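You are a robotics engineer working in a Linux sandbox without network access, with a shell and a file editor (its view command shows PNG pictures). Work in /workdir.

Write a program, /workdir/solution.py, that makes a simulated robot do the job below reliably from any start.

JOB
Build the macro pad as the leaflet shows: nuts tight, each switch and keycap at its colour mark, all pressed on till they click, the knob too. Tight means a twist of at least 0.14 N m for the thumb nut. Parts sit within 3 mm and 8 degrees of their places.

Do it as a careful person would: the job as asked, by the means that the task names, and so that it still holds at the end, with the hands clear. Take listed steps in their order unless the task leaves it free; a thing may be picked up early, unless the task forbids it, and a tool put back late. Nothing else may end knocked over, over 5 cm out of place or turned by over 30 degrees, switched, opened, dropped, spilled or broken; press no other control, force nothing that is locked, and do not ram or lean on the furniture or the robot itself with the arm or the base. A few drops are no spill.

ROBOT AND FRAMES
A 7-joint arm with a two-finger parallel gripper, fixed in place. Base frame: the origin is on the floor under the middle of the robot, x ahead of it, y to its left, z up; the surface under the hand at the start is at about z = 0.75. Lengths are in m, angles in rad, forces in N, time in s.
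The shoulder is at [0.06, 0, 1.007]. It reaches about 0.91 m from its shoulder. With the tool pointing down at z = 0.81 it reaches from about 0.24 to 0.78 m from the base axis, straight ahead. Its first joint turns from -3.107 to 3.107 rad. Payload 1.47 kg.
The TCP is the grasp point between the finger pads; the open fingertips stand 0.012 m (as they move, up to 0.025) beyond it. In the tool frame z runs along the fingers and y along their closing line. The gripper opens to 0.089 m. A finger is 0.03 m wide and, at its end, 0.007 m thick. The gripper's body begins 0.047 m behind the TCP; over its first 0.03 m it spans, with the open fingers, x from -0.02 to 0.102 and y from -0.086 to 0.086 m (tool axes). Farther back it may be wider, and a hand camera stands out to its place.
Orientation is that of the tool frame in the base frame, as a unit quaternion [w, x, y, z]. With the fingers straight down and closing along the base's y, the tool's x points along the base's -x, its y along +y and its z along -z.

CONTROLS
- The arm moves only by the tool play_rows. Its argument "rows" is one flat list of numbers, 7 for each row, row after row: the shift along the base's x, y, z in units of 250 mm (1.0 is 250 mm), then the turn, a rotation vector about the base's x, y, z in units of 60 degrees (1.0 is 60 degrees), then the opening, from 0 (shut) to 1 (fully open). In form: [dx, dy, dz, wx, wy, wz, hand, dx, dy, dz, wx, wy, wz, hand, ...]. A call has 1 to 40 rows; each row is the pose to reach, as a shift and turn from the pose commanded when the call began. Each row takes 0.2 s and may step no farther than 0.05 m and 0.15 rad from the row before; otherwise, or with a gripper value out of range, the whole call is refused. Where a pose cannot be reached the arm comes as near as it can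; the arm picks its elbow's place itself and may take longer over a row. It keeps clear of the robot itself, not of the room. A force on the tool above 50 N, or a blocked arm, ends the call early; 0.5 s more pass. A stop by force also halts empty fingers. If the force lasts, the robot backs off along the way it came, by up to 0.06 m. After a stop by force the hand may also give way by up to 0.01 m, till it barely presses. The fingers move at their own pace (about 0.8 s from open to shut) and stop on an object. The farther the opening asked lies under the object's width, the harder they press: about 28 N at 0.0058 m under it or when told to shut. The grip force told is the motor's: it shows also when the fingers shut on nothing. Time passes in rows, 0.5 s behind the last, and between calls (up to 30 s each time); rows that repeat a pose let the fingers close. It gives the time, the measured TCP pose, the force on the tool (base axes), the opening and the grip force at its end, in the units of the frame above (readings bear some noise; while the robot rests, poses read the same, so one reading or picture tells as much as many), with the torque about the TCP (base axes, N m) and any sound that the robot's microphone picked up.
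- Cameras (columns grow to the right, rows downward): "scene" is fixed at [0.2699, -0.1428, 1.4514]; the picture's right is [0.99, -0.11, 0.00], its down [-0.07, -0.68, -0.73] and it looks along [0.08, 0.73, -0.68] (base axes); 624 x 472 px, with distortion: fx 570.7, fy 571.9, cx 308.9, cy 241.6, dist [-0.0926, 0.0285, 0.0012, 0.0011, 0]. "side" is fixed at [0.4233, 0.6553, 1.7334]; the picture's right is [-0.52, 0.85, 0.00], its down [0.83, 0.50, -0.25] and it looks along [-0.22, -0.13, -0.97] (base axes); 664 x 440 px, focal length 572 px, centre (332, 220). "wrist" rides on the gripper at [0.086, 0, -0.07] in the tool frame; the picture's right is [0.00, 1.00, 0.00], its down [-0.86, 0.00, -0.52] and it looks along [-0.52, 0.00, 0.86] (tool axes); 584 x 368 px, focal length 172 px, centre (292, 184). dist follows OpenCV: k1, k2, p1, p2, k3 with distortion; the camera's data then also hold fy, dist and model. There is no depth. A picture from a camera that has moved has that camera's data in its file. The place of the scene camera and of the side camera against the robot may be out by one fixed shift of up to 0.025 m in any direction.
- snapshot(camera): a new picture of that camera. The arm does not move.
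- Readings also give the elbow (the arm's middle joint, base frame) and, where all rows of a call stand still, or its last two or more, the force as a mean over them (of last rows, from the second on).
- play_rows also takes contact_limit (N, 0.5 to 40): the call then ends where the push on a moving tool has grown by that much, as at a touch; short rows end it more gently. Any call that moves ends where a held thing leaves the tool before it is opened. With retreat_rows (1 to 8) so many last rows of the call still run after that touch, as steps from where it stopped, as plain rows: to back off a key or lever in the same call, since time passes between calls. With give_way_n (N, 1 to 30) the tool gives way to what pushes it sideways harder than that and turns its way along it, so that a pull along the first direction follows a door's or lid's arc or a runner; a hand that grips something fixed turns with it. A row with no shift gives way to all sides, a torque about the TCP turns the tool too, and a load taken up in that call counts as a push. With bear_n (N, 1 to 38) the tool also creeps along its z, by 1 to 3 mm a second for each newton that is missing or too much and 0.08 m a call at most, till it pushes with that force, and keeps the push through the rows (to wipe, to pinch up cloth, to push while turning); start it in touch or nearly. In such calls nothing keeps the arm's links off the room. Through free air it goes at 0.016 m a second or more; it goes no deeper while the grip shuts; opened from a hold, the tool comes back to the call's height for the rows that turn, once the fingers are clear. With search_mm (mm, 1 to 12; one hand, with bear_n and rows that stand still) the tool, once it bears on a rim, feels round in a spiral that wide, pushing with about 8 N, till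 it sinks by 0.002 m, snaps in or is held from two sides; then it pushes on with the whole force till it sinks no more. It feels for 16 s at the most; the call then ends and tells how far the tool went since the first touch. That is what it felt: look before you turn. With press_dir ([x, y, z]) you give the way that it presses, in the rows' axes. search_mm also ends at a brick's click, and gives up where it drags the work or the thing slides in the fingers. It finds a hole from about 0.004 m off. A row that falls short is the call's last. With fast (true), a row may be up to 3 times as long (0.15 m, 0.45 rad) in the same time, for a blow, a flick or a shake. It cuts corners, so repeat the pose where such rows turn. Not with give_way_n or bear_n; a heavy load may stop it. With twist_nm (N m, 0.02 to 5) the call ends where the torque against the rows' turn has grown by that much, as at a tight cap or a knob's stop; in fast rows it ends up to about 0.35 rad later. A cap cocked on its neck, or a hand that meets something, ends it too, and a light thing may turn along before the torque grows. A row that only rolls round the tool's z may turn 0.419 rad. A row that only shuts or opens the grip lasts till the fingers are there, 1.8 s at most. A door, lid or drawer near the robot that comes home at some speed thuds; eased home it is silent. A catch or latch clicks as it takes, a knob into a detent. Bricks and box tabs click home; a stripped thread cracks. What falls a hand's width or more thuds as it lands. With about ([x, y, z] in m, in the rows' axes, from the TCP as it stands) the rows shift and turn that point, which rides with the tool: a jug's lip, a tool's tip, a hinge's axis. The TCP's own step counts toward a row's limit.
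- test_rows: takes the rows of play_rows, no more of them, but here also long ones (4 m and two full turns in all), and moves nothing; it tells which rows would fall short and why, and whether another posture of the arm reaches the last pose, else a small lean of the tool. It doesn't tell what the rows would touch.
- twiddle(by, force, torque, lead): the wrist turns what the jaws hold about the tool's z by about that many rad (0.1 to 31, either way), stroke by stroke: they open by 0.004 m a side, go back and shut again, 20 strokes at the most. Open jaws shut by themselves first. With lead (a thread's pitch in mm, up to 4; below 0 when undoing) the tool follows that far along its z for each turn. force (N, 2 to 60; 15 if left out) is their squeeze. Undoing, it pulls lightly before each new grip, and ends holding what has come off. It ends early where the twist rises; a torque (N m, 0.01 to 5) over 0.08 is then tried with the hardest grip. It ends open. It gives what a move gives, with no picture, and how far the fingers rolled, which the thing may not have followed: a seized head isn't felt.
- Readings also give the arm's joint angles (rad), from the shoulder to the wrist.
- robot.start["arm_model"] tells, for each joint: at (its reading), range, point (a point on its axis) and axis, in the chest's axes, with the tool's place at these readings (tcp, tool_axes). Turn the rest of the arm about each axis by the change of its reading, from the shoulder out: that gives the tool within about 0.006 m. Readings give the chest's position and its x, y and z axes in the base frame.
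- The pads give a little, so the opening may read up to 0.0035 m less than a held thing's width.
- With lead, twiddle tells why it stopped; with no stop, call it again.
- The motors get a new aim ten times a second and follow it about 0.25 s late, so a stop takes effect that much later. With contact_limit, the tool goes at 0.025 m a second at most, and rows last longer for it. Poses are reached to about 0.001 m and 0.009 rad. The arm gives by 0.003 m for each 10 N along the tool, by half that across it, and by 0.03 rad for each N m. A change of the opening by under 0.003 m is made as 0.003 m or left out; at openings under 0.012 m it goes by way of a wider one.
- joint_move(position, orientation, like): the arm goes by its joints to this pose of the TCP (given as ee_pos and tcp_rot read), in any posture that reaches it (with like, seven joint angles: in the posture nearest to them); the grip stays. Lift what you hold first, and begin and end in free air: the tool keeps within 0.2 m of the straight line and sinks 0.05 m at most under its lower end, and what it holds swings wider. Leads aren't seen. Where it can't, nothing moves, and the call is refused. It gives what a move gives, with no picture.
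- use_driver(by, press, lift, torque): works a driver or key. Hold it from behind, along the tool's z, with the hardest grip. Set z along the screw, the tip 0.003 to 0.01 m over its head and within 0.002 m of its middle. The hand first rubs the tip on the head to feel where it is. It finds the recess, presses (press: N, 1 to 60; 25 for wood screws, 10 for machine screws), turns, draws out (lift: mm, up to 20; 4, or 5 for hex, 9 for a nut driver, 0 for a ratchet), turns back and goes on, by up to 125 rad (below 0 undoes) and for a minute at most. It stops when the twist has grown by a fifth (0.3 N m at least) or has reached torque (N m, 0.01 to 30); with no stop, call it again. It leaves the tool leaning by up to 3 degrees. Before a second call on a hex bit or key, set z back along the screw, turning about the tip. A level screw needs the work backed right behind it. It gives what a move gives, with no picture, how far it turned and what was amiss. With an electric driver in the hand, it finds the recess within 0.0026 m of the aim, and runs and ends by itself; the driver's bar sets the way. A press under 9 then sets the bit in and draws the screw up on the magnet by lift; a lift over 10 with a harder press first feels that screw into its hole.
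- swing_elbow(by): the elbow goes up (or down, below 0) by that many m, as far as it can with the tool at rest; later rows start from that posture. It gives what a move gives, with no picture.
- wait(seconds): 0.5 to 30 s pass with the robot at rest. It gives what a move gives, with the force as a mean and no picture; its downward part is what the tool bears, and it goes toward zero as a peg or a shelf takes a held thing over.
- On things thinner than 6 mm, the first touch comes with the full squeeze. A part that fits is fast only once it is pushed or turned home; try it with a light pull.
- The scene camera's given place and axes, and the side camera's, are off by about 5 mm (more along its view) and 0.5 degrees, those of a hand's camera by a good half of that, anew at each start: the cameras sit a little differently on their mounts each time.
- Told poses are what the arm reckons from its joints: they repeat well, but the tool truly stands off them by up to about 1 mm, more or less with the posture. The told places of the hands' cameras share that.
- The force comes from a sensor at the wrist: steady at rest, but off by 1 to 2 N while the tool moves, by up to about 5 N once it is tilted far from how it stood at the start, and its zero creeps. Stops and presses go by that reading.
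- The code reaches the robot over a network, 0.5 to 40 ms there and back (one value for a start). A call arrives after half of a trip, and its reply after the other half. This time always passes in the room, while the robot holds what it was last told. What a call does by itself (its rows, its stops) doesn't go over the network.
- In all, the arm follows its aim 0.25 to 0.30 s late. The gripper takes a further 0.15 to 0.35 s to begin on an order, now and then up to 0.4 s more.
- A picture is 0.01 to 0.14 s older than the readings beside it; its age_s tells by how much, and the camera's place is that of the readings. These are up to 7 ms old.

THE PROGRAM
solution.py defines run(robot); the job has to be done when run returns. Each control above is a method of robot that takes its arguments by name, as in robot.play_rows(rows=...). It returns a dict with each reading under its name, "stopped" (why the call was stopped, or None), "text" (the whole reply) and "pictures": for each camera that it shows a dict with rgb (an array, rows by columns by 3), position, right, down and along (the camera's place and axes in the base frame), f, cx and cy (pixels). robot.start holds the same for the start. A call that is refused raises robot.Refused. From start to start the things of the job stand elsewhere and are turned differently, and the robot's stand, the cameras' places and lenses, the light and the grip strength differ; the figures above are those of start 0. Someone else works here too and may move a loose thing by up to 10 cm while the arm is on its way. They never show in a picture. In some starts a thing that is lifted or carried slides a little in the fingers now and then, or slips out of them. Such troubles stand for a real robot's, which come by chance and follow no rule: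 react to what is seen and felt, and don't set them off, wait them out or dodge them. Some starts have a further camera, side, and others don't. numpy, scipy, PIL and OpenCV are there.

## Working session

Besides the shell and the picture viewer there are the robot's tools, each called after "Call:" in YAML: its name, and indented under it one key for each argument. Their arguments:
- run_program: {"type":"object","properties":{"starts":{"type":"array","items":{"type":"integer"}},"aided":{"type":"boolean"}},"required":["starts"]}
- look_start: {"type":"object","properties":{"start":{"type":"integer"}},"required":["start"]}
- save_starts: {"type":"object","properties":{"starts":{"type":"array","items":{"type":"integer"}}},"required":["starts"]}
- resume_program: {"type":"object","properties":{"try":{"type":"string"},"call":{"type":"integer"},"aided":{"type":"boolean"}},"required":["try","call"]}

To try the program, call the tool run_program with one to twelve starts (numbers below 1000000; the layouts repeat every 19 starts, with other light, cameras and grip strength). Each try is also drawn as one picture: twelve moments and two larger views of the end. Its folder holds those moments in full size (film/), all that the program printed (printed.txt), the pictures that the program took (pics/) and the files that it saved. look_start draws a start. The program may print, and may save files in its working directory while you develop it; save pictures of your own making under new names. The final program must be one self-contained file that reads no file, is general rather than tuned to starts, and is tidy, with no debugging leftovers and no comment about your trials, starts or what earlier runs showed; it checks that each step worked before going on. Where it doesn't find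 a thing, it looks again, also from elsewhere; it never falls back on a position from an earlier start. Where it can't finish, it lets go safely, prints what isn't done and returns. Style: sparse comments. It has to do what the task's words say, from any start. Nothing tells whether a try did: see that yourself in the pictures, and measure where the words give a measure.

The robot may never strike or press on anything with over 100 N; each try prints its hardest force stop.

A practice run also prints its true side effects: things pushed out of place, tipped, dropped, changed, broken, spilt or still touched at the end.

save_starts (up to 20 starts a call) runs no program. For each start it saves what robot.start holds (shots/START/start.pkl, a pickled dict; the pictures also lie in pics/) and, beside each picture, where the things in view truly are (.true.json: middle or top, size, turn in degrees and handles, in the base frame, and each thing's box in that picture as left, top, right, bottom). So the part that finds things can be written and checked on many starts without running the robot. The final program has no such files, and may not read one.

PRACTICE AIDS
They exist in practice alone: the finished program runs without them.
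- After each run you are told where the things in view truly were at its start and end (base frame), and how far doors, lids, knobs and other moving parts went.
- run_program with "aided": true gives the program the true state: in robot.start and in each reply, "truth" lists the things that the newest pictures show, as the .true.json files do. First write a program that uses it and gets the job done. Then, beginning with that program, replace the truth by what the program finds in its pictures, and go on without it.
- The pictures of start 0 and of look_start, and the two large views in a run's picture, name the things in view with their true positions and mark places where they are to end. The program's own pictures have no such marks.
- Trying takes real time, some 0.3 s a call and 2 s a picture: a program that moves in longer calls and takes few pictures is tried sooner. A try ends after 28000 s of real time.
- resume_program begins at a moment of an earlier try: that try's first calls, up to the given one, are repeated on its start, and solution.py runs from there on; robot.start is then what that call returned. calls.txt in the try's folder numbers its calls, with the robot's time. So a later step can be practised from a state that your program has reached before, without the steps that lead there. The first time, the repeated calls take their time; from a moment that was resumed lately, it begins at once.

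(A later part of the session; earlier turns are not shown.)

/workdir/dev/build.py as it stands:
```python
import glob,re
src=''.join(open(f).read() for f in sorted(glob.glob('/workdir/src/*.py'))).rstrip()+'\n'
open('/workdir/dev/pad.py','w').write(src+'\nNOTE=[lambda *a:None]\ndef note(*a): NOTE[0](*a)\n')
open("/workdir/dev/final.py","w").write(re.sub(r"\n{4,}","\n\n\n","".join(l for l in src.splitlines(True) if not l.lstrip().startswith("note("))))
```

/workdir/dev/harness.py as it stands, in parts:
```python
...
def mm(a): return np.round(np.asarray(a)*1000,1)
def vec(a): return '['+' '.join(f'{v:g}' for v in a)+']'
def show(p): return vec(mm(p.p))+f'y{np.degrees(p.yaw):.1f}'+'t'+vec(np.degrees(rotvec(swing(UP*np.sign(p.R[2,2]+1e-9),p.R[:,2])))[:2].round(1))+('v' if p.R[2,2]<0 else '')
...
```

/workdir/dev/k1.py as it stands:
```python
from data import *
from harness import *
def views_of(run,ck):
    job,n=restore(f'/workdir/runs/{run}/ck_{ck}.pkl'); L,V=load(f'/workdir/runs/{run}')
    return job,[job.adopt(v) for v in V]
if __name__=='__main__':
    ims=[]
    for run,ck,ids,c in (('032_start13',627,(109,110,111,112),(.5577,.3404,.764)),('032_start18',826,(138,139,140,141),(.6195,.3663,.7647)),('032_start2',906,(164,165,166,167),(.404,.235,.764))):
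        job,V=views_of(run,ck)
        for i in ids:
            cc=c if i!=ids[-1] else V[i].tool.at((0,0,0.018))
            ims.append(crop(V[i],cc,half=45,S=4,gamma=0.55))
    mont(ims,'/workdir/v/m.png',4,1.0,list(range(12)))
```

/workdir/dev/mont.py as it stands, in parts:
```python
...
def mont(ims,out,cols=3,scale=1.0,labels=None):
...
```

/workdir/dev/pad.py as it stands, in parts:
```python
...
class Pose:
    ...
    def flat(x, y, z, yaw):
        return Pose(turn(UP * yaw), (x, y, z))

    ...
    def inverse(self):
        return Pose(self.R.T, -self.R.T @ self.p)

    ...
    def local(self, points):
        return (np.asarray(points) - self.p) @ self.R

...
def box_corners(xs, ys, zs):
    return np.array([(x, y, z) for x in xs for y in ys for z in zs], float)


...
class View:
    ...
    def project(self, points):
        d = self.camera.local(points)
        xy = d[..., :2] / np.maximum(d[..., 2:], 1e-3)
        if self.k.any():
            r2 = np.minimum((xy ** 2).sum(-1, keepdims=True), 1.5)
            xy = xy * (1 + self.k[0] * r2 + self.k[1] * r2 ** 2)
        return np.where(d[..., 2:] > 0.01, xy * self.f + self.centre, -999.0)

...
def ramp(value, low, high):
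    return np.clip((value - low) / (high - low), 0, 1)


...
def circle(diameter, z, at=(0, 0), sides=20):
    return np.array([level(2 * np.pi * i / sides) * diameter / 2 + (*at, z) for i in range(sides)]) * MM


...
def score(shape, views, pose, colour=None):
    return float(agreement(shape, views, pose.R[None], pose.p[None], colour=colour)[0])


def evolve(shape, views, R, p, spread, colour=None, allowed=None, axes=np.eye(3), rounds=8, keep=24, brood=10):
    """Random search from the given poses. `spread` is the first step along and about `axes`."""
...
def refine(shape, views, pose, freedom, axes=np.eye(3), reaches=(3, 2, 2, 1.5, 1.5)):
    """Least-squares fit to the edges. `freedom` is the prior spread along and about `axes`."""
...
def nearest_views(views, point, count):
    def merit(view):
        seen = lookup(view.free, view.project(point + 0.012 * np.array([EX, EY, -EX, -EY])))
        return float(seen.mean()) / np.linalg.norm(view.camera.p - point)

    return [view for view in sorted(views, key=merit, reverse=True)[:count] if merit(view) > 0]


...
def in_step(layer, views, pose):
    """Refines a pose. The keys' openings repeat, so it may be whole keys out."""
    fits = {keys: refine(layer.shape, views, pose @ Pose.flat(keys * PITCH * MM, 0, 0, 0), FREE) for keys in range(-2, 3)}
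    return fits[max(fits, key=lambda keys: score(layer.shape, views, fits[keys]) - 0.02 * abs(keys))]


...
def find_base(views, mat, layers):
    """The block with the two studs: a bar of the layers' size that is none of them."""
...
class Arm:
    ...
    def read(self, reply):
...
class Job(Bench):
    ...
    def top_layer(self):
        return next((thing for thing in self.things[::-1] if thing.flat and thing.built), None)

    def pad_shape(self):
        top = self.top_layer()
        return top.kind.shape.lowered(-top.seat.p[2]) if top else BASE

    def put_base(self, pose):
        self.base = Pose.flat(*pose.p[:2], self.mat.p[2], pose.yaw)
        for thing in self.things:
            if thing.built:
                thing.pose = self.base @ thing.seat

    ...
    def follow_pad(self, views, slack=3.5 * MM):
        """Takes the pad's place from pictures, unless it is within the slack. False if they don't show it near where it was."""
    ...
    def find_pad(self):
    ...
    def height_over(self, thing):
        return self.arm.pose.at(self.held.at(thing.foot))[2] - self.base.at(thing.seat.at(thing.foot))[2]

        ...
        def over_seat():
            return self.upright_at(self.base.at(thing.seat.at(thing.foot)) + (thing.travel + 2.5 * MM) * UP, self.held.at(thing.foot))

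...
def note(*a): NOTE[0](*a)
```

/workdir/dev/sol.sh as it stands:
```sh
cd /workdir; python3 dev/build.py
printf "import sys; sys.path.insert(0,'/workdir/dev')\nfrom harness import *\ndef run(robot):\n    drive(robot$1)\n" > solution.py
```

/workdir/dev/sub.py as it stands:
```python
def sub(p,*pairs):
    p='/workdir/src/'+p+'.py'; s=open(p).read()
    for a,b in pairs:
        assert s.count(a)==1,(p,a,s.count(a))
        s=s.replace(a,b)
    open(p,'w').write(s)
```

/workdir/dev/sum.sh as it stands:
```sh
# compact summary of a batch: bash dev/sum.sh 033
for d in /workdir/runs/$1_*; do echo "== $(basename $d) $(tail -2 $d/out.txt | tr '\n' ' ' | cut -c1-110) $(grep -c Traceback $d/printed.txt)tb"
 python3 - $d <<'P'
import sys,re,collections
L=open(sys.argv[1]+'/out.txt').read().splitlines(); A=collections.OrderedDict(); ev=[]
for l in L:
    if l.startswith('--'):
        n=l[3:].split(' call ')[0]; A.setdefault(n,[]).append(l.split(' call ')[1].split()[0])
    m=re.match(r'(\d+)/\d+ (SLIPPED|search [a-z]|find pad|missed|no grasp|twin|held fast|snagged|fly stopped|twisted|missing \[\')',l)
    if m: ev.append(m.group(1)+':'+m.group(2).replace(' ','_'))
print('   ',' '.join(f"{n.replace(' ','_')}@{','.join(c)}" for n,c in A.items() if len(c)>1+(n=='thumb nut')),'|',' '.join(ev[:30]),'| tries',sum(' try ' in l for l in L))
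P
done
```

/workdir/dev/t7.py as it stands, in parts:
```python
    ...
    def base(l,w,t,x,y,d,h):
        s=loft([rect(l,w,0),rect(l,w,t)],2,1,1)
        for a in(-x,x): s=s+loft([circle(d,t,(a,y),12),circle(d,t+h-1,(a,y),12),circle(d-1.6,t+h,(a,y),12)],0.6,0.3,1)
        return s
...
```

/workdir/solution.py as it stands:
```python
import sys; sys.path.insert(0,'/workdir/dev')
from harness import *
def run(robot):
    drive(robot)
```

```bash
cd /workdir; cat > dev/z12.py <<'E'
import re,glob,numpy as np,collections
R=collections.defaultdict(list)
for f in sorted(glob.glob('/workdir/runs/0[45]*/out.txt')):
    L=open(f).read().splitlines()
    for i,l in enumerate(L):
        if l.startswith('--'): name=l[3:].split(' call')[0].split()[-1]
        m=re.match(r'(\d+)/\d+ search (-?[\d.]+)m \[(\S+) (\S+) (\S+)\]mm (\w+) (.*)',l)
        if not m: continue
        rest=[]
        for k in L[i+1:]:
            if k.startswith('--') or ' search ' in k or ' pad ' in k: break
            rest.append(k)
        ok=any('BUILT' in k for k in rest); pressed=sum(' press ' in k for k in rest)
        R[name].append((round(float(np.hypot(float(m.group(3)),float(m.group(4)))),1),float(m.group(2)),ok,pressed,f.split('/')[3],m.group(1)))
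for n,r in R.items():
    good=[x for x in r if x[2]]; print(n,len(r),'good',len(good),'drift pct',np.percentile([x[0] for x in good],[50,90,99,100]),'h',np.percentile([x[1] for x in good],[50,90,99,100]))
    print('  top',[x[:2] for x in sorted(good)[-6:]])
    print('  bad',[(x[0],x[1],x[3],x[4][:3]+x[4][9:],x[5]) for x in r if not x[2]])
E
python3 dev/z12.py
```

```text
knob 23 good 23 drift pct [2.    2.48  4.182 4.6  ] h [-1.7   -0.74  -0.022  0.   ]
  top [(2.4, -1.6), (2.4, -1.4), (2.4, -0.9), (2.5, -0.9), (2.7, -1.6), (4.6, -4.4)]
  bad []
switch 142 good 128 drift pct [1.9   2.9   3.346 3.4  ] h [0.  0.6 1.5 3.1]
  top [(3.0, -0.0), (3.0, 0.1), (3.1, -0.4), (3.2, 1.0), (3.4, -0.7), (3.4, 0.9)]
  bad [(8.2, 4.1, 0, '043130', '708'), (7.8, 3.8, 0, '043130', '716'), (8.7, 4.1, 0, '043130', '726'), (8.0, 4.0, 0, '043130', '753'), (8.4, 4.3, 0, '043130', '763'), (8.3, 4.1, 0, '043130', '773'), (8.1, 3.9, 0, '043130', '891'), (10.1, 3.5, 0, '043130', '901'), (10.9, 3.8, 0, '043130', '912'), (8.6, 3.4, 0, '043130', '963'), (8.4, -0.8, 4, '043130', '996'), (3.6, 3.9, 0, '051153', '512'), (8.8, 4.1, 0, '054210', '723'), (6.5, 2.6, 4, '055219', '323')]
keycap 126 good 126 drift pct [1.2 1.9 2.5 2.8] h [-0.9   -0.3    0.425  0.5  ]
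  top [(2.3, -1.2), (2.4, -2.6), (2.4, -0.7), (2.5, -1.5), (2.5, -1.0), (2.8, -1.7)]
  bad []
```

```bash
cd /workdir; cat > /tmp/e6.py <<'E'
import sys; sys.path.insert(0,'/workdir/dev')
from sub import sub
sub('i_job',
('''            if not arm.snapped and self.height_over(thing) < max(thing.travel - 1.5 * MM, 2.5 * MM):
''','''            # a part that rocks on the rim lets the hand wander off sideways
            if not arm.snapped and np.linalg.norm((arm.pose.p - over_seat().p)[:2]) > 5.5 * MM:
                continue
            if not arm.snapped and self.height_over(thing) < max(thing.travel - 1.5 * MM, 2.5 * MM):
'''))
E
python3 /tmp/e6.py; bash dev/sol.sh ""
```

```text
(no output)
```

Call:
run_program:
  starts: [222,223,224,225,226,227,228]

```text
start 222: the program ran to its end; ended at 1014 s after 639 calls; force stops 0; side effects: none; picture: runs/056_start222/film.png
truly, at the start (base frame, m): circuit board middle [0.238, 0.797, 0.765], turned 106.0 degrees; spacer frame middle [0.119, 0.614, 0.766], turned -45.0 degrees; switch plate middle [0.18, 0.675, 0.765], turned -45.0 degrees; thumb nut middle [0.529, 0.414, 0.761], turned -113.0 degrees; thumb nut middle [0.619, 0.36, 0.761], turned 6.0 degrees; red key switch middle [0.399, 0.461, 0.764], turned 141.0 degrees; orange key switch middle [0.292, 0.567, 0.764], turned -171.0 degrees; yellow key switch middle [0.503, 0.362, 0.764], turned -119.0 degrees; green key switch middle [0.317, 0.54, 0.764], turned 66.0 degrees; blue key switch middle [0.461, 0.42, 0.764], turned 112.0 degrees; purple key switch middle [0.349, 0.471, 0.764], turned 126.0 degrees; red keycap middle [0.26, 0.451, 0.761], turned -78.0 degrees; orange keycap middle [0.423, 0.374, 0.761], turned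 -66.0 degrees; yellow keycap middle [0.305, 0.412, 0.761], turned -150.0 degrees; green keycap middle [0.462, 0.321, 0.761], turned -61.0 degrees; blue keycap middle [0.259, 0.533, 0.761], turned -16.0 degrees
truly, at the end (base frame, m): circuit board middle [0.422, 0.55, 0.779], turned -46.0 degrees; spacer frame middle [0.423, 0.549, 0.774], turned -45.0 degrees; switch plate middle [0.422, 0.549, 0.776], turned -45.0 degrees; thumb nut middle [0.499, 0.483, 0.783], turned -39.0 degrees; thumb nut middle [0.357, 0.626, 0.783], turned 169.0 degrees; red key switch middle [0.371, 0.6, 0.78], turned 134.0 degrees; orange key switch middle [0.387, 0.584, 0.78], turned -45.0 degrees; yellow key switch middle [0.403, 0.568, 0.78], turned 45.0 degrees; green key switch middle [0.419, 0.552, 0.78], turned 134.0 degrees; blue key switch middle [0.435, 0.536, 0.78], turned 135.0 degrees; purple key switch middle [0.45, 0.52, 0.78], turned 135.0 degrees; red keycap middle [0.371, 0.6, 0.79], turned -46.0 degrees; orange keycap middle [0.387, 0.584, 0.79], turned -45.0 degrees; yellow keycap middle [0.403, 0.568, 0.79], turned -136.0 degrees; green keycap middle [0.419, 0.552, 0.79], turned -45.0 degrees; blue keycap middle [0.435, 0.536, 0.79], turned -45.0 degrees

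start 223: the program ran to its end; ended at 1031 s after 656 calls; force stops 0; side effects: none; picture: runs/056_start223/film.png
truly, at the start (base frame, m): circuit board middle [0.2, 0.644, 0.772], turned 159.0 degrees; spacer frame middle [0.119, 0.472, 0.766], turned -45.0 degrees; switch plate middle [0.18, 0.534, 0.765], turned -45.0 degrees; thumb nut middle [0.527, 0.307, 0.761], turned -136.0 degrees; thumb nut middle [0.601, 0.235, 0.761], turned 173.0 degrees; red key switch middle [0.422, 0.287, 0.764], turned -131.0 degrees; orange key switch middle [0.312, 0.445, 0.764], turned -180.0 degrees; yellow key switch middle [0.475, 0.219, 0.764], turned -43.0 degrees; green key switch middle [0.349, 0.39, 0.764], turned 168.0 degrees; blue key switch middle [0.442, 0.265, 0.764], turned -45.0 degrees; purple key switch middle [0.398, 0.34, 0.764], turned 24.0 degrees; red keycap middle [0.303, 0.341, 0.761], turned -179.0 degrees; orange keycap middle [0.368, 0.202, 0.761], turned -144.0 degrees; yellow keycap middle [0.322, 0.287, 0.761], turned -45.0 degrees; green keycap middle [0.414, 0.178, 0.761], turned -14.0 degrees; blue keycap middle [0.226, 0.376, 0.761], turned 17.0 degrees
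truly, at the end (base frame, m): circuit board middle [0.424, 0.408, 0.779], turned -46.0 degrees; spacer frame middle [0.424, 0.408, 0.774], turned -46.0 degrees; switch plate middle [0.424, 0.408, 0.776], turned -46.0 degrees; thumb nut middle [0.5, 0.342, 0.783], turned -118.0 degrees; thumb nut middle [0.359, 0.487, 0.783], turned -107.0 degrees; red key switch middle [0.374, 0.46, 0.78], turned 44.0 degrees; orange key switch middle [0.39, 0.444, 0.78], turned -46.0 degrees; yellow key switch middle [0.406, 0.428, 0.78], turned 134.0 degrees; green key switch middle [0.421, 0.412, 0.78], turned -46.0 degrees; blue key switch middle [0.437, 0.396, 0.78], turned -46.0 degrees; purple key switch middle [0.453, 0.379, 0.78], turned 44.0 degrees; red keycap middle [0.374, 0.46, 0.79], turned -136.0 degrees; orange keycap middle [0.39, 0.444, 0.79], turned -136.0 degrees; yellow keycap middle [0.406, 0.428, 0.79], turned -46.0 degrees; green keycap middle [0.421, 0.412, 0.79], turned 135.0 degrees; blue keycap middle [0.437, 0.396, 0.79], turned 44.0 degrees

start 224: the program ran to its end; ended at 1303 s after 859 calls; force stops 0; side effects: none; picture: runs/056_start224/film.png
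truly, at the start (base frame, m): circuit board middle [0.194, 0.522, 0.775], turned 137.0 degrees; spacer frame middle [0.119, 0.472, 0.766], turned -45.0 degrees; switch plate middle [0.18, 0.534, 0.765], turned -45.0 degrees; thumb nut middle [0.543, 0.292, 0.761], turned -45.0 degrees; thumb nut middle [0.629, 0.259, 0.761], turned 45.0 degrees; red key switch middle [0.376, 0.289, 0.764], turned 104.0 degrees; orange key switch middle [0.302, 0.43, 0.764], turned 140.0 degrees; yellow key switch middle [0.505, 0.201, 0.764], turned -80.0 degrees; green key switch middle [0.318, 0.355, 0.764], turned 170.0 degrees; blue key switch middle [0.426, 0.23, 0.764], turned 41.0 degrees; purple key switch middle [0.407, 0.352, 0.764], turned 176.0 degrees; red keycap middle [0.286, 0.322, 0.761], turned -45.0 degrees; orange keycap middle [0.388, 0.162, 0.761], turned 92.0 degrees; yellow keycap middle [0.275, 0.268, 0.761], turned -20.0 degrees; green keycap middle [0.411, 0.122, 0.761], turned 130.0 degrees; blue keycap middle [0.234, 0.308, 0.761], turned 72.0 degrees
truly, at the end (base frame, m): circuit board middle [0.425, 0.408, 0.779], turned -45.0 degrees; spacer frame middle [0.425, 0.409, 0.774], turned -45.0 degrees; switch plate middle [0.425, 0.409, 0.776], turned -45.0 degrees; thumb nut middle [0.501, 0.343, 0.783], turned 26.0 degrees; thumb nut middle [0.359, 0.486, 0.783], turned -90.0 degrees; red key switch middle [0.374, 0.459, 0.78], turned 45.0 degrees; orange key switch middle [0.39, 0.444, 0.78], turned 135.0 degrees; yellow key switch middle [0.405, 0.428, 0.78], turned 45.0 degrees; green key switch middle [0.421, 0.412, 0.78], turned -135.0 degrees; blue key switch middle [0.437, 0.396, 0.78], turned 45.0 degrees; purple key switch middle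 [0.453, 0.38, 0.78], turned 135.0 degrees; red keycap middle [0.374, 0.459, 0.79], turned -45.0 degrees; orange keycap middle [0.39, 0.444, 0.79], turned 135.0 degrees; yellow keycap middle [0.405, 0.428, 0.79], turned 135.0 degrees; green keycap middle [0.421, 0.412, 0.79], turned -45.0 degrees; blue keycap middle [0.437, 0.396, 0.79], turned 45.0 degrees

start 225: the program ran to its end; ended at 1051 s after 667 calls; force stops 0; side effects: none; picture: runs/056_start225/film.png
truly, at the start (base frame, m): circuit board middle [0.111, 0.779, 0.771], turned 104.0 degrees; spacer frame middle [0.012, 0.578, 0.766], turned -45.0 degrees; switch plate middle [0.078, 0.63, 0.765], turned 140.0 degrees; thumb nut middle [0.5, 0.411, 0.76], turned 41.0 degrees; thumb nut middle [0.479, 0.355, 0.761], turned -45.0 degrees; red key switch middle [0.3, 0.407, 0.764], turned -45.0 degrees; orange key switch middle [0.177, 0.524, 0.764], turned -19.0 degrees; yellow key switch middle [0.412, 0.377, 0.764], turned 178.0 degrees; green key switch middle [0.203, 0.456, 0.764], turned 170.0 degrees; blue key switch middle [0.336, 0.371, 0.764], turned -45.0 degrees; purple key switch middle [0.265, 0.442, 0.764], turned -45.0 degrees; red keycap middle [0.145, 0.421, 0.761], turned 52.0 degrees; orange keycap middle [0.275, 0.286, 0.761], turned 143.0 degrees; yellow keycap middle [0.162, 0.371, 0.761], turned 76.0 degrees; green keycap middle [0.319, 0.302, 0.761], turned 28.0 degrees; blue keycap middle [0.102, 0.436, 0.761], turned 47.0 degrees
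truly, at the end (base frame, m): circuit board middle [0.317, 0.515, 0.779], turned -45.0 degrees; spacer frame middle [0.317, 0.515, 0.774], turned -45.0 degrees; switch plate middle [0.318, 0.515, 0.776], turned -45.0 degrees; thumb nut middle [0.252, 0.592, 0.783], turned 145.0 degrees; thumb nut middle [0.394, 0.449, 0.783], turned 21.0 degrees; red key switch middle [0.267, 0.566, 0.78], turned -45.0 degrees; orange key switch middle [0.283, 0.55, 0.78], turned -45.0 degrees; yellow key switch middle [0.299, 0.534, 0.78], turned -45.0 degrees; green key switch middle [0.315, 0.519, 0.78], turned -45.0 degrees; blue key switch middle [0.331, 0.503, 0.78], turned 45.0 degrees; purple key switch middle [0.347, 0.487, 0.78], turned -45.0 degrees; red keycap middle [0.267, 0.566, 0.79], turned 45.0 degrees; orange keycap middle [0.283, 0.55, 0.79], turned 135.0 degrees; yellow keycap middle [0.299, 0.534, 0.79], turned 45.0 degrees; green keycap middle [0.315, 0.519, 0.79], turned 45.0 degrees; blue keycap middle [0.331, 0.503, 0.79], turned 45.0 degrees

start 226: the program ran to its end; ended at 1437 s after 919 calls; force stops 0; side effects: none; picture: runs/056_start226/film.png
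truly, at the start (base frame, m): circuit board middle [0.201, 0.606, 0.769], turned -143.0 degrees; spacer frame middle [0.083, 0.437, 0.766], turned -45.0 degrees; switch plate middle [0.144, 0.498, 0.765], turned -45.0 degrees; thumb nut middle [0.486, 0.241, 0.761], turned 71.0 degrees; thumb nut middle [0.571, 0.241, 0.761], turned -134.0 degrees; red key switch middle [0.387, 0.284, 0.764], turned 53.0 degrees; orange key switch middle [0.269, 0.415, 0.764], turned -169.0 degrees; yellow key switch middle [0.426, 0.207, 0.764], turned -169.0 degrees; green key switch middle [0.333, 0.33, 0.764], turned -19.0 degrees; blue key switch middle [0.373, 0.248, 0.764], turned -56.0 degrees; purple key switch middle [0.321, 0.266, 0.764], turned -20.0 degrees; red keycap middle [0.207, 0.279, 0.761], turned 123.0 degrees; orange keycap middle [0.338, 0.166, 0.761], turned -156.0 degrees; yellow keycap middle [0.243, 0.212, 0.76], turned -156.0 degrees; green keycap middle [0.4, 0.099, 0.761], turned 122.0 degrees; blue keycap middle [0.229, 0.33, 0.761], turned -161.0 degrees
truly, at the end (base frame, m): circuit board middle [0.388, 0.375, 0.779], turned -45.0 degrees; spacer frame middle [0.389, 0.375, 0.774], turned -45.0 degrees; switch plate middle [0.388, 0.375, 0.776], turned -45.0 degrees; thumb nut middle [0.466, 0.309, 0.783], turned 139.0 degrees; thumb nut middle [0.323, 0.452, 0.783], turned 91.0 degrees; red key switch middle [0.338, 0.426, 0.78], turned -135.0 degrees; orange key switch middle [0.354, 0.41, 0.78], turned -45.0 degrees; yellow key switch middle [0.369, 0.394, 0.78], turned -135.0 degrees; green key switch middle [0.385, 0.378, 0.78], turned 134.0 degrees; blue key switch middle [0.401, 0.362, 0.78], turned -45.0 degrees; purple key switch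 middle [0.417, 0.346, 0.78], turned 135.0 degrees; red keycap middle [0.338, 0.426, 0.79], turned 135.0 degrees; orange keycap middle [0.354, 0.41, 0.79], turned 45.0 degrees; yellow keycap middle [0.369, 0.394, 0.79], turned -46.0 degrees; green keycap middle [0.385, 0.378, 0.79], turned -135.0 degrees; blue keycap middle [0.401, 0.362, 0.79], turned -135.0 degrees

start 227: the program ran to its end; ended at 776 s after 580 calls; force stops 0; side effects: macro pcb on the floor; picture: runs/056_start227/film.png
truly, at the start (base frame, m): circuit board middle [0.212, 0.81, 0.773], turned 149.0 degrees; spacer frame middle [0.154, 0.649, 0.766], turned -45.0 degrees; switch plate middle [0.22, 0.703, 0.765], turned -47.0 degrees; thumb nut middle [0.578, 0.468, 0.761], turned -45.0 degrees; thumb nut middle [0.64, 0.479, 0.761], turned 50.0 degrees; red key switch middle [0.459, 0.463, 0.764], turned -52.0 degrees; orange key switch middle [0.322, 0.564, 0.764], turned 20.0 degrees; yellow key switch middle [0.512, 0.407, 0.764], turned -45.0 degrees; green key switch middle [0.385, 0.564, 0.764], turned 135.0 degrees; blue key switch middle [0.47, 0.395, 0.764], turned -83.0 degrees; purple key switch middle [0.406, 0.513, 0.764], turned -45.0 degrees; red keycap middle [0.322, 0.489, 0.761], turned -125.0 degrees; orange keycap middle [0.428, 0.393, 0.761], turned -45.0 degrees; yellow keycap middle [0.332, 0.439, 0.761], turned 173.0 degrees; green keycap middle [0.463, 0.357, 0.761], turned -45.0 degrees; blue keycap middle [0.27, 0.499, 0.761], turned 75.0 degrees
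truly, at the end (base frame, m): circuit board middle [0.1, 0.547, 0.003], turned 76.0 degrees; spacer frame middle [0.154, 0.649, 0.766], turned -45.0 degrees; switch plate middle [0.22, 0.703, 0.765], turned -47.0 degrees; thumb nut middle [0.578, 0.468, 0.761], turned -45.0 degrees; thumb nut middle [0.64, 0.479, 0.761], turned 51.0 degrees; red key switch middle [0.459, 0.463, 0.764], turned -52.0 degrees; orange key switch middle [0.322, 0.564, 0.764], turned 20.0 degrees; yellow key switch middle [0.513, 0.407, 0.764], turned -45.0 degrees; green key switch middle [0.395, 0.574, 0.764], turned 136.0 degrees; blue key switch middle [0.47, 0.396, 0.764], turned -83.0 degrees; purple key switch middle [0.406, 0.513, 0.764], turned -45.0 degrees; red keycap middle [0.322, 0.489, 0.761], turned -125.0 degrees; orange keycap middle [0.428, 0.393, 0.761], turned -45.0 degrees; yellow keycap middle [0.332, 0.439, 0.761], turned 173.0 degrees; green keycap middle [0.463, 0.357, 0.761], turned -45.0 degrees; blue keycap middle [0.27, 0.499, 0.761], turned 75.0 degrees

start 228: the program ran to its end; ended at 1219 s after 763 calls; force stops 0; side effects: none; picture: runs/056_start228/film.png
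truly, at the start (base frame, m): circuit board middle [0.084, 0.786, 0.774], turned -50.0 degrees; spacer frame middle [0.01, 0.687, 0.763], turned 132.0 degrees; switch plate middle [0.109, 0.675, 0.765], turned -45.0 degrees; thumb nut middle [0.467, 0.409, 0.761], turned 160.0 degrees; thumb nut middle [0.547, 0.437, 0.76], turned 124.0 degrees; red key switch middle [0.336, 0.442, 0.764], turned -45.0 degrees; orange key switch middle [0.2, 0.568, 0.764], turned 44.0 degrees; yellow key switch middle [0.426, 0.386, 0.764], turned 155.0 degrees; green key switch middle [0.301, 0.525, 0.764], turned 54.0 degrees; blue key switch middle [0.371, 0.407, 0.764], turned -45.0 degrees; purple key switch middle [0.336, 0.493, 0.764], turned 35.0 degrees; red keycap middle [0.23, 0.43, 0.761], turned -146.0 degrees; orange keycap middle [0.34, 0.374, 0.761], turned -175.0 degrees; yellow keycap middle [0.228, 0.359, 0.759], turned 158.0 degrees; green keycap middle [0.321, 0.267, 0.759], turned -67.0 degrees; blue keycap middle [0.242, 0.504, 0.761], turned -131.0 degrees
truly, at the end (base frame, m): circuit board middle [0.353, 0.552, 0.779], turned -45.0 degrees; spacer frame middle [0.353, 0.552, 0.774], turned -45.0 degrees; switch plate middle [0.353, 0.551, 0.776], turned -45.0 degrees; thumb nut middle [0.43, 0.486, 0.783], turned -106.0 degrees; thumb nut middle [0.288, 0.629, 0.783], turned -136.0 degrees; red key switch middle [0.303, 0.602, 0.78], turned -135.0 degrees; orange key switch middle [0.319, 0.586, 0.78], turned 45.0 degrees; yellow key switch middle [0.334, 0.57, 0.78], turned -135.0 degrees; green key switch middle [0.35, 0.554, 0.78], turned 135.0 degrees; blue key switch middle [0.366, 0.539, 0.78], turned -45.0 degrees; purple key switch middle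 [0.382, 0.523, 0.78], turned 135.0 degrees; red keycap middle [0.303, 0.602, 0.79], turned -136.0 degrees; orange keycap middle [0.319, 0.586, 0.79], turned -45.0 degrees; yellow keycap middle [0.334, 0.57, 0.79], turned 135.0 degrees; green keycap middle [0.35, 0.554, 0.79], turned -46.0 degrees; blue keycap middle [0.366, 0.539, 0.79], turned -135.0 degrees
```

```bash
cd /workdir; bash dev/sum.sh 056; grep -v "  #" runs/056_start227/out.txt | cut -c1-150 | head -48
```

```text
== 056_start222 ALL DONE end 639 854s  0tb
    thumb_nut@128,209,228 |  | tries 4
== 056_start223 ALL DONE end 656 890s  0tb
    circuit_board@36,47 knob@612,635 | 46:missed 567:twisted | tries 3
== 056_start224 ALL DONE end 859 1127s  0tb
    circuit_board@36,129 red_switch@428,450 purple_switch@603,622 knob@793,829 | 27:missing_[' 213:search_s 483:search_o 518:twisted 723:twisted 750:twisted 797:twisted | tries 16
== 056_start225 ALL DONE end 667 874s  0tb
    thumb_nut@128,208,227 purple_keycap@606,625 | 52:twisted 516:twisted | tries 3
== 056_start226 ALL DONE end 919 1243s  0tb
    yellow_keycap@571,585,603,622,641,667,689,714 green_keycap@738,752,771,793 knob@864,887 | 73:find_pad 561:twisted 585:SLIPPED 641:twisted 648:search_y 672:twisted 689:twisted 696:search_y 714:twisted 752:SLIPPED 771:twisted 793:twisted | tries 3
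== 056_start227 STUCK the circuit board isn't found end 580 512s  0tb
    circuit_board@37,55,67,79,158,243,332,350,444,462,475,487 | 66:missed 78:missed 158:SLIPPED 162:search_c 474:missed 487:SLIPPED | tries 48
== 056_start228 ALL DONE end 763 1028s  0tb
    circuit_board@36,51 thumb_nut@167,178,259,278 yellow_keycap@580,602 green_keycap@623,642 knob@709,732 | 51:SLIPPED 89:find_pad 178:SLIPPED 415:search_y 584:twisted | tries 4
0/0 mat [348 540 756]y-45.0t[0 0]
27/12 mat [356.8 569.2 755.7]y-44.9t[0 0] 0.78 [1.5 -2.3 -2.5]y-0.2t[0.2 -0.1]
27/12 circuit board 0.75 [211.4 810.7 762.5]y149.4t[2.1 3]
27/12 spacer 0.89 [153.7 649.2 764.1]y-44.9t[-0.5 0.7]
27/12 switch plate 0.62 [220.3 702.6 764.2]y-47.4t[0.1 0.3]
27/12 base 0.60 [463.9 591.4 755.7]y135.1t[0 0]
27/12 missing []
37/16 pad 0.74 0.58 [-0.2 5.7 0]y-0.0t[0 0]
37/16 bases [460.6 586.6 755.6]y135.1t[0 0] [458.9 588.3 755.2]y135.0t[0 0] -66.6m
-- circuit board call 37 91s
41/18 confirm circuit board 0.82 [211.3 810.7 762.3]y149.2t[2.4 2.3]
41/18 grasp False 9.57 0.84 6.5m 16.5m [73.1 8.3 34.7]y-86.9t[-44.1 2.5]v
44/19 hover 0.82 [0.1 0.4 0]y-0.1t[-0 0]
46/19 gripped 5.9m [0.5 0.2 -0.6] 0.1m
49/20 in hand 0.80 [0.5 0.1 -0.1]y-1.4t[-0.9 -0]
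49/20 set down [160 736.3 803]y46.1t[30.1 -32.4]v
-- circuit board call 55 103s
59/22 confirm circuit board 0.80 [218.3 690.7 765.2]y135.2t[-0.1 0.3]
59/22 grasp True 1.84 0.35 54.0m 64.0m [-7.3 0 25.5]y0.0t[-0 -16]v
62/23 hover 0.74 [-0.7 -0.4 0]y0.0t[0 0]
63/23 touched [0.4 0.6 -2.3]mm 2.3m
65/23 gripped 43.7m [0.3 0.2 1.9] -1.5m
66/23 missed -1.5m
-- circuit board call 67 112s
72/25 confirm circuit board 0.77 [213.1 685.4 765.2]y132.9t[0.3 -0.4]
72/25 grasp True 2.86 0.35 54.0m 64.0m [-27.4 0 27.8]y0.0t[-0 -24]v
75/26 hover 0.70 [-1.4 -0.3 -0]y-0.1t[0 0]
77/26 gripped 44.8m [-0.2 0.7 1.7] -0.7m
78/26 missed -0.7m
-- circuit board call 79 122s
84/28 confirm circuit board 0.80 [216.5 688.6 765.5]y134.3t[0.5 -0.7]
84/28 grasp True 3.04 0.35 54.0m 64.0m [22.9 0 24.6]y0.0t[-0 -16]v
87/29 hover 0.77 [-0.8 -0.3 -0]y0.0t[-0 -0]
88/29 touched [0.2 0.1 -2.6]mm 2.4m
90/29 gripped 54.0m [0.4 -0.2 2.7] -1.7m
95/30 pad 0.55 0.81 [0.3 -0.6 0]y0.2t[0 0]
99/31 in hand 0.75 [-1 0.3 4.7]y0.0t[0.1 1.8]
102/31 try [0 0 0]mm [-0.1 -0.8 -2.3]y-0.1t[-0.2 0.3] [0.2 0.3 0.7] True
107/31 try [-0.1 0.4 -0.2]mm [-0.2 -0.5 -2.1]y0.4t[0.2 0] [0.6 0 0.7] True
112/31 try [0.1 0.5 -0.1]mm [-0.2 0.2 -2.2]y0.4t[-0.5 -0.2] [0.2 0 0.7] True
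114/32 in hand 0.79 [0.8 -0.6 -1.6]y0.2t[-0.4 0.1]
118/32 try [0.1 0.5 -0.1]mm [0.7 0.1 -0.4]y-0.2t[0.1 0.1] [0.3 0.3 0.5] True
123/32 try [-0.8 -0.1 -0.1]mm [-0.6 -0.8 -0.6]y0.2t[-0.2 -0.3] [0.2 0 0.5] True
128/32 try [-0.6 -0 -0.2]mm [-0.4 -0.5 -0.4]y0.2t[0.1 0] [0.2 0.3 0.2] True
130/33 in hand 0.78 [-0 0.5 0.1]y-0.1t[-0.4 0.3]
134/33 try [-0.6 -0 -0.2]mm [-0.5 -0.6 -0.5]y-0.3t[0.2 -0.4] [0.2 0.4 0.5] True
139/33 try [-0.5 0.3 -0.8]mm [-0.7 -0.1 -0.4]y-0.3t[-0 0.1] [0.2 -0.3 0.2] True
142/33 try [0.6 -0.2 1.7]mm [0.4 -0.6 -0.2]y0.2t[0 0.1] [0.4 0.2 0.5] True
```

View /workdir/runs/056_start227/film.png

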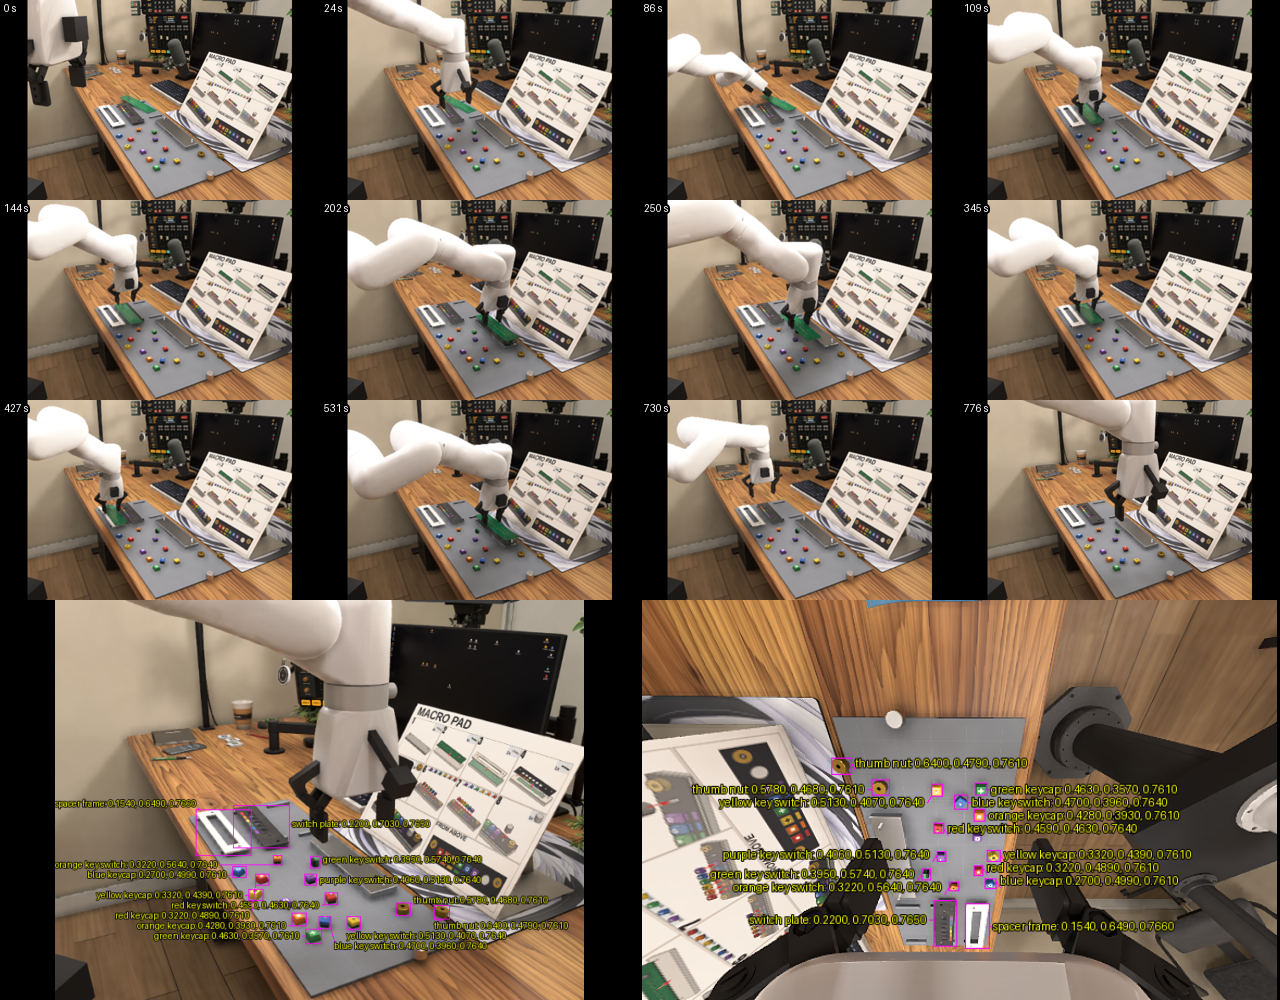

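```bash
cd /workdir; grep -v "  #" runs/056_start227/out.txt | cut -c1-150 | awk -F/ '$1>=430 && $1<=500' | grep -v " try "| head -32; grep -h " bases " runs/05[1-6]*/out.txt runs/04[3-6]*/out.txt | awk '{print $NF}' | sort | tr '\n' ' '; echo; grep -h "/12 base " runs/05[1-6]*/out.txt runs/04[3-6]*/out.txt | awk '{print $3}' | sort | tr '\n' ' '; cd dev; cat > z9.py <<'E'
from k1 import *
job,V=views_of('056_start227',37)
ims=[]
def ov(v,pose):
    im=np.ascontiguousarray(np.clip(v.rgb*1.3,0,255).astype(np.uint8))
    for u in v.project(pose.at((BASE+STUDS).points[::2])): cv2.circle(im,tuple(int(round(x)) for x in u),0,(255,0,255),-1)
    return im
vs=V[12:16]
for b in (job.base,job.base@Pose.flat(0,0,0,np.pi)):
    r=refine(BASE+STUDS,vs,b,FLAT); print(show(r),score(BASE,vs,r),score(STUDS,vs,b),score(STUDS,vs,r))
layers=[t.pose for t in job.things if t.flat]
m,p=find_base(V[:10],job.mat,layers); print(m,show(p)); near=nearest_views(V[:10],p.p,6)
for q in (p,r): print(score(BASE,near,q),score(STUDS,near,q))
mont([ov(vs[0],job.base),ov(near[0],p)],'/workdir/v/m.png',2,1.0,list(range(4)))
E
python3 z9.py
```

```text
434/72 in hand 0.77 [-0.1 0.4 0.2]y-0.1t[-0.3 0.4]
434/72 set down [146 672.7 794.9]y135.5t[7.8 7.7]v
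444/74 stray spacer 26.3m [458.9 587.4 764.3]y-44.8t[4.6 -5.7]
444/74 stray spacer 0.23 [632 588.4 791.1]y-42.3t[6.2 -2]
444/74 stray switch plate 0.26 [701.1 578.6 771]y-42.4t[10.8 -6.6]
448/76 confirm circuit board 0.79 [163.2 656.2 767.1]y135.4t[0.2 -0.5]
448/76 grasp False 8.00 1.00 6.0m 16.0m [71.9 -0.2 30.9]y-90.0t[0.5 -0.2]v
451/77 hover 0.84 [-0.4 -0.5 -0]y0.1t[-0 -0]
453/77 gripped 5.9m [0.4 0.6 2.4] -0.2m
456/78 in hand 0.86 [0.5 0.3 -0.1]y-0.0t[0.3 -1.5]
456/78 set down [94.4 688.1 800]y45.4t[0.6 -0.6]v
466/80 confirm circuit board 0.82 [145.4 637.1 767.2]y134.9t[-0.1 0.3]
466/80 grasp True 0.84 0.35 54.0m 64.0m [7.4 0 25.7]y-180.0t[-0 16]v
470/81 hover 0.79 [0.7 -0.3 0]y0.0t[0 0]
471/81 touched [0.3 0.9 -2.3]mm 2.3m
473/81 gripped 45.1m [0.4 -0.2 1.1] -1.6m
474/81 missed -1.6m
480/83 confirm circuit board 0.75 [140.9 633.2 767.1]y136.7t[-0 -0.1]
480/83 grasp True 2.26 0.35 54.0m 64.0m [-11.6 -0 26]y0.0t[0 -24]v
483/84 hover 0.78 [-1 0.2 -0]y-0.0t[0 0]
484/84 touched [0.1 0 -2.4]mm 2.3m
486/84 gripped 53.3m [0.8 0.3 3.1] -0.8m
487/84 SLIPPED [141.4 633 768.8]y136.7t[0.1 -0.1]
492/86 confirm circuit board 0.16 [143.5 638.3 765.7]y135.1t[0.1 0.4]
-66.6m 0.21 0.23 0.24 0.27 0.27 0.27 0.28 0.28 0.28 0.29 0.29 0.29 0.29 0.29 0.29 0.30 0.30 0.30 0.30 0.30 0.30 0.30 0.30 0.30 0.31 0.31 0.32 0.32 0.33 0.33 0.34 0.35 
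0.51 0.52 0.55 0.55 0.58 0.59 0.59 0.60 0.60 0.64 0.64 0.67 0.67 0.69 0.77 0.77 0.78 0.79 0.80 0.80 0.80 0.80 0.80 0.82 0.83 0.83 0.84 0.86 0.86 0.86 0.86 0.86 0.87 [460 587.2 755.7]y135.1t[0 0] 0.7433268436480831 -0.06655905848133994 -0.06628401211840239
[459.5 586.7 755.7]y-44.9t[0 0] 0.7444142152180776 0.26654572674202565 0.28007160866586966
0.6003562687016728 [463.9 591.4 755.7]y135.1t[0 0]
0.5400760508691026 0.03286023218729062
0.5323192134264092 0.2630627866768262
```

View /workdir/v/m.png

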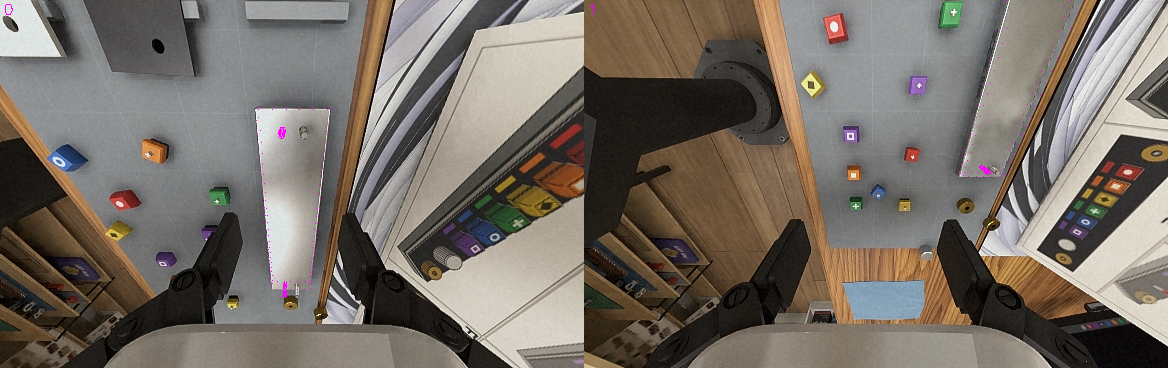

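```bash
cd /workdir; grep -n "MAT_SIZE =" src/*.py; cat > /tmp/e7.py <<'E'
import sys; sys.path.insert(0,'/workdir/dev')
from sub import sub
sub('e_parts',
('''        pose = evolve(BASE, near, guess.R[None], guess.p[None], np.array([3, 3, 0, 0, 0, 15]) * MM, brood=16, keep=12)[0]
        pose = refine(BASE, near, pose, FLAT)
        results += [(score(BASE, near, pose) + score(STUDS, near, way), way) for way in (pose, pose @ Pose.flat(0, 0, 0, np.pi))]
''','''        starts = guess.at(box_corners((0,), np.arange(-9, 10, 3) * MM, (0,)))
        for way in (guess, guess @ HALF_TURN):
            pose = evolve(BASE + STUDS, near, np.tile(way.R, (len(starts), 1, 1)), starts, np.array([3, 3, 0, 0, 0, 15]) * MM, brood=16, keep=12)[0]
            pose = refine(BASE + STUDS, near, pose, FLAT)
            results.append((score(BASE, near, pose) + score(STUDS, near, pose), pose))
'''),
('''    ways = [in_step(layer, views, pose @ Pose.flat(0, 0, 0, yaw)) for yaw in (0, np.pi)]
    return max(ways, key''','''    return max((in_step(layer, views, way) for way in (pose, pose @ HALF_TURN)), key'''),
('''PITCH = 22.5
''','''HALF_TURN = Pose.flat(0, 0, 0, np.pi)
PITCH = 22.5
'''))
sub('i_job',
('''        if not self.follow_pad(views, 0):
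            self.find_pad()
        else:
            self.bases = [refine(self.pad_shape() + STUDS, pair, self.base, FREE * (1, 1, 0.03, 0, 0, 1)) for pair in (views[:2], views[2:])]
            note("bases", *self.bases, score(STUDS, views, self.base))
''','''        if not self.follow_pad(views, 0):
            self.find_pad()
            return
        if not self.top_layer() and score(STUDS, views, self.base @ HALF_TURN) > score(STUDS, views, self.base):
            self.put_base(self.base @ HALF_TURN)
            views.reverse()
        self.bases = [refine(self.pad_shape() + STUDS, pair, self.base, FREE * (1, 1, 0.03, 0, 0, 1)) for pair in (views[:2], views[2:])]
        note("bases", *self.bases, score(STUDS, views, self.base))
'''))
E
python3 /tmp/e7.py; bash dev/sol.sh ""; cd dev; cat > z13.py <<'E'
from k1 import *
import re,glob
for run in sys.argv[1:]:
    L=open(f'/workdir/runs/{run}/out.txt').read(); 
    if '/12 base' not in L: continue
    ck=int(re.search(r'-- circuit board call (\d+)',L).group(1)); old=re.search(r'/12 base (\S+)',L).group(1)
    job,V=views_of(run,ck); t0=time.time()
    m,p=find_base(V[:10],job.mat,[t.pose for t in job.things if t.flat and t.pose is not None]); d=job.base.inverse()@p
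    print(run[9:],old,f'{m:.2f}',vec(mm(d.p[:2])),f'{np.degrees(d.yaw):.1f}',f'{time.time()-t0:.0f}s',end=' | ',flush=True)
E
R=$(cd ../runs; ls -d 05[1456]* 046*); (timeout 550 python3 z13.py $(echo "$R" | sed -n '1~2p') > /tmp/a.txt 2>&1 & timeout 550 python3 z13.py $(echo "$R" | sed -n '2~2p') > /tmp/b.txt 2>&1; wait); cat /tmp/a.txt /tmp/b.txt
cat > z9.py <<'E'
from k1 import *
job,V=views_of('056_start227',475)
mont([np.clip(V[i].rgb*1.2,0,255).astype(np.uint8) for i in (83,84)],'/workdir/v/m.png',2,1.0,[83,84])
E
python3 z9.py; sed -n 483,490p ../runs/056_start227/calls.txt | cut -c1-200
```

```text
src/b_view.py:111:MAT_SIZE = (0.659, 0.259, 0.006)
131 0.64 0.64 [0.4 6] 0.0 3s | 135 0.77 0.78 [0.7 -0.4] -0.0 3s | 141 0.83 0.83 [0.3 -0.3] -0.1 3s | 152 0.79 0.79 [0.2 0.1] 0.0 3s | 156 0.86 0.86 [0.3 -0.2] -0.1 3s | 132 0.77 0.77 [0.6 0.1] 0.0 3s | 138 0.52 0.53 [0.7 6.4] 0.2 3s | 144 0.80 0.80 [0.3 -0.4] -0.1 3s | 153 0.80 0.80 [0 -0.2] -0.1 3s | 158 0.87 0.87 [0.6 -0.2] -0.0 97s | 201 0.58 0.58 [0.4 5] 0.0 3s | 211 0.64 0.59 [1.3 6.8] -0.1 3s | 213 0.83 0.84 [-0.1 0] -0.0 3s | 215 0.86 0.86 [0.8 -0.2] 0.0 3s | 217 0.67 0.56 [0.7 7.1] -179.9 3s | 219 0.51 0.51 [0.1 5.5] 0.0 3s | 221 0.86 0.86 [-0 0] -0.0 3s | 223 0.82 0.82 [0.2 -0.1] 0.0 3s | 225 0.55 0.56 [0.2 5.7] 0.3 3s | 227 0.60 0.62 [0.2 -6.4] 0.0 3s | 483 644.9 s snapshot
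484 648.0 s play_rows
485 648.8 s play_rows
486 650.7 s play_rows
487 651.9 s play_rows
488 653.1 s play_rows
489 654.7 s play_rows
490 654.7 s snapshot
```

View /workdir/v/m.png

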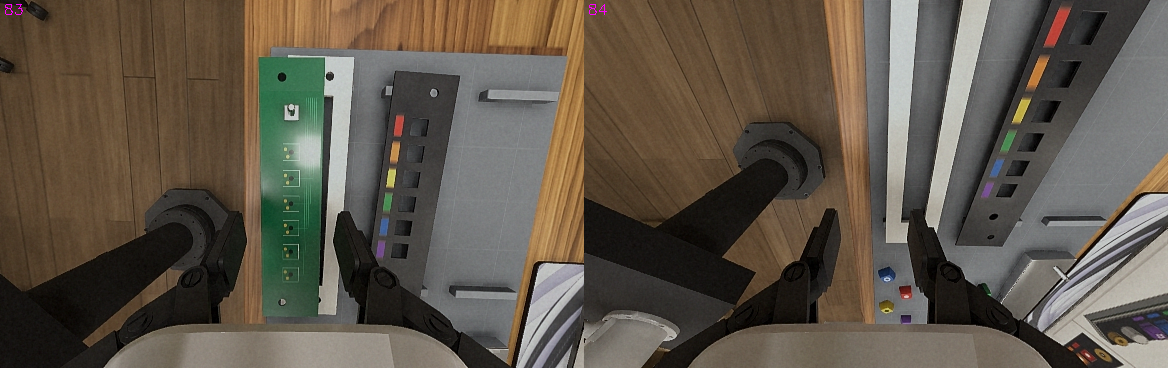

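```bash
cd /workdir; cat > /tmp/e8.py <<'E'
import sys; sys.path.insert(0,'/workdir/dev')
from sub import sub
sub('e_parts',
('''        starts = guess.at(box_corners((0,), np.arange(-9, 10, 3) * MM, (0,)))
        for way in (guess, guess @ HALF_TURN):
            pose = evolve(BASE + STUDS, near, np.tile(way.R, (len(starts), 1, 1)), starts, np.array([3, 3, 0, 0, 0, 15]) * MM, brood=16, keep=12)[0]
            pose = refine(BASE + STUDS, near, pose, FLAT)
            results.append((score(BASE, near, pose) + score(STUDS, near, pose), pose))
''','''        rough = evolve(BASE, near, guess.R[None], guess.p[None], np.array([3, 3, 0, 0, 0, 15]) * MM, brood=16, keep=12)[0]
        # the outline alone also fits some way off, between the block's foot and the mat's edge
        for aside in np.arange(-6, 7, 3) * MM:
            pose = refine(BASE, near, rough @ Pose.flat(0, aside, 0, 0), FLAT, reaches=(2, 1.5, 1.5))
            results += [(score(BASE, near, pose) + score(STUDS, near, way), way) for way in (pose, pose @ HALF_TURN)]
'''))
sub('h_bench',
('''                    cost += flush + (self.mat.local(points)[:, 1].min() < -0.14)
''','''                    cost += flush + ramp(self.mat.local(points)[:, 1].min(), -0.1, -0.13)
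'''))
E
python3 /tmp/e8.py; bash dev/sol.sh ""; cd dev; sed -i 's/time.time()/time.process_time()/g' z13.py; R=$(cd ../runs; ls -d 05[1456]* 046*); timeout 570 python3 z13.py $R
```

```text
131 0.64 0.80 [0.3 0.1] 0.0 2s | 132 0.77 0.77 [0.6 0.1] 0.0 2s | 135 0.77 0.77 [0.7 -0.4] 0.0 2s | 138 0.52 0.83 [0.6 0] -0.1 2s | 141 0.83 0.83 [0.4 -0.3] -0.1 2s | 144 0.80 0.80 [0.3 -0.4] -0.1 2s | 152 0.79 0.79 [0.2 0.1] 0.0 2s | 153 0.80 0.80 [0.1 -0.2] -0.1 2s | 156 0.86 0.86 [0.3 -0.3] -0.1 2s | 158 0.87 0.87 [0.6 -0.2] -0.1 2s | 161 0.80 0.80 [0 -0.1] -0.0 2s | 201 0.58 0.87 [0.4 -0.1] 0.0 2s | 210 0.86 0.88 [0.7 -0.2] -0.1 2s | 211 0.64 0.92 [1.2 0.2] -0.1 2s | 212 0.78 0.78 [-0.3 -0.2] -0.0 2s | 213 0.83 0.83 [-0.2 0] -0.0 2s | 214 0.59 0.77 [0.6 0.2] -0.2 2s | 215 0.86 0.86 [0.8 -0.2] 0.0 2s | 216 0.69 0.88 [0.8 -0.1] 0.0 2s | 217 0.67 0.87 [0.8 0.3] -0.0 2s | 218 0.55 0.83 [0.4 -0] 0.4 2s | 219 0.51 0.78 [0.1 0.1] 0.0 2s | 220 0.80 0.81 [0.5 -0.1] -0.1 2s | 221 0.86 0.86 [-0 0] -0.0 2s | 222 0.67 0.96 [0.9 -0] -0.0 2s | 223 0.82 0.82 [0.2 -0.1] 0.0 2s | 224 0.60 0.79 [1 -0.3] 0.0 2s | 225 0.55 0.80 [0.2 0.1] -0.0 2s | 226 0.59 0.84 [0.6 -0.1] 0.1 2s | 227 0.60 0.80 [0.2 0.4] 180.0 2s | 228 0.86 0.86 [0.2 0] -0.0 2s | 
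```

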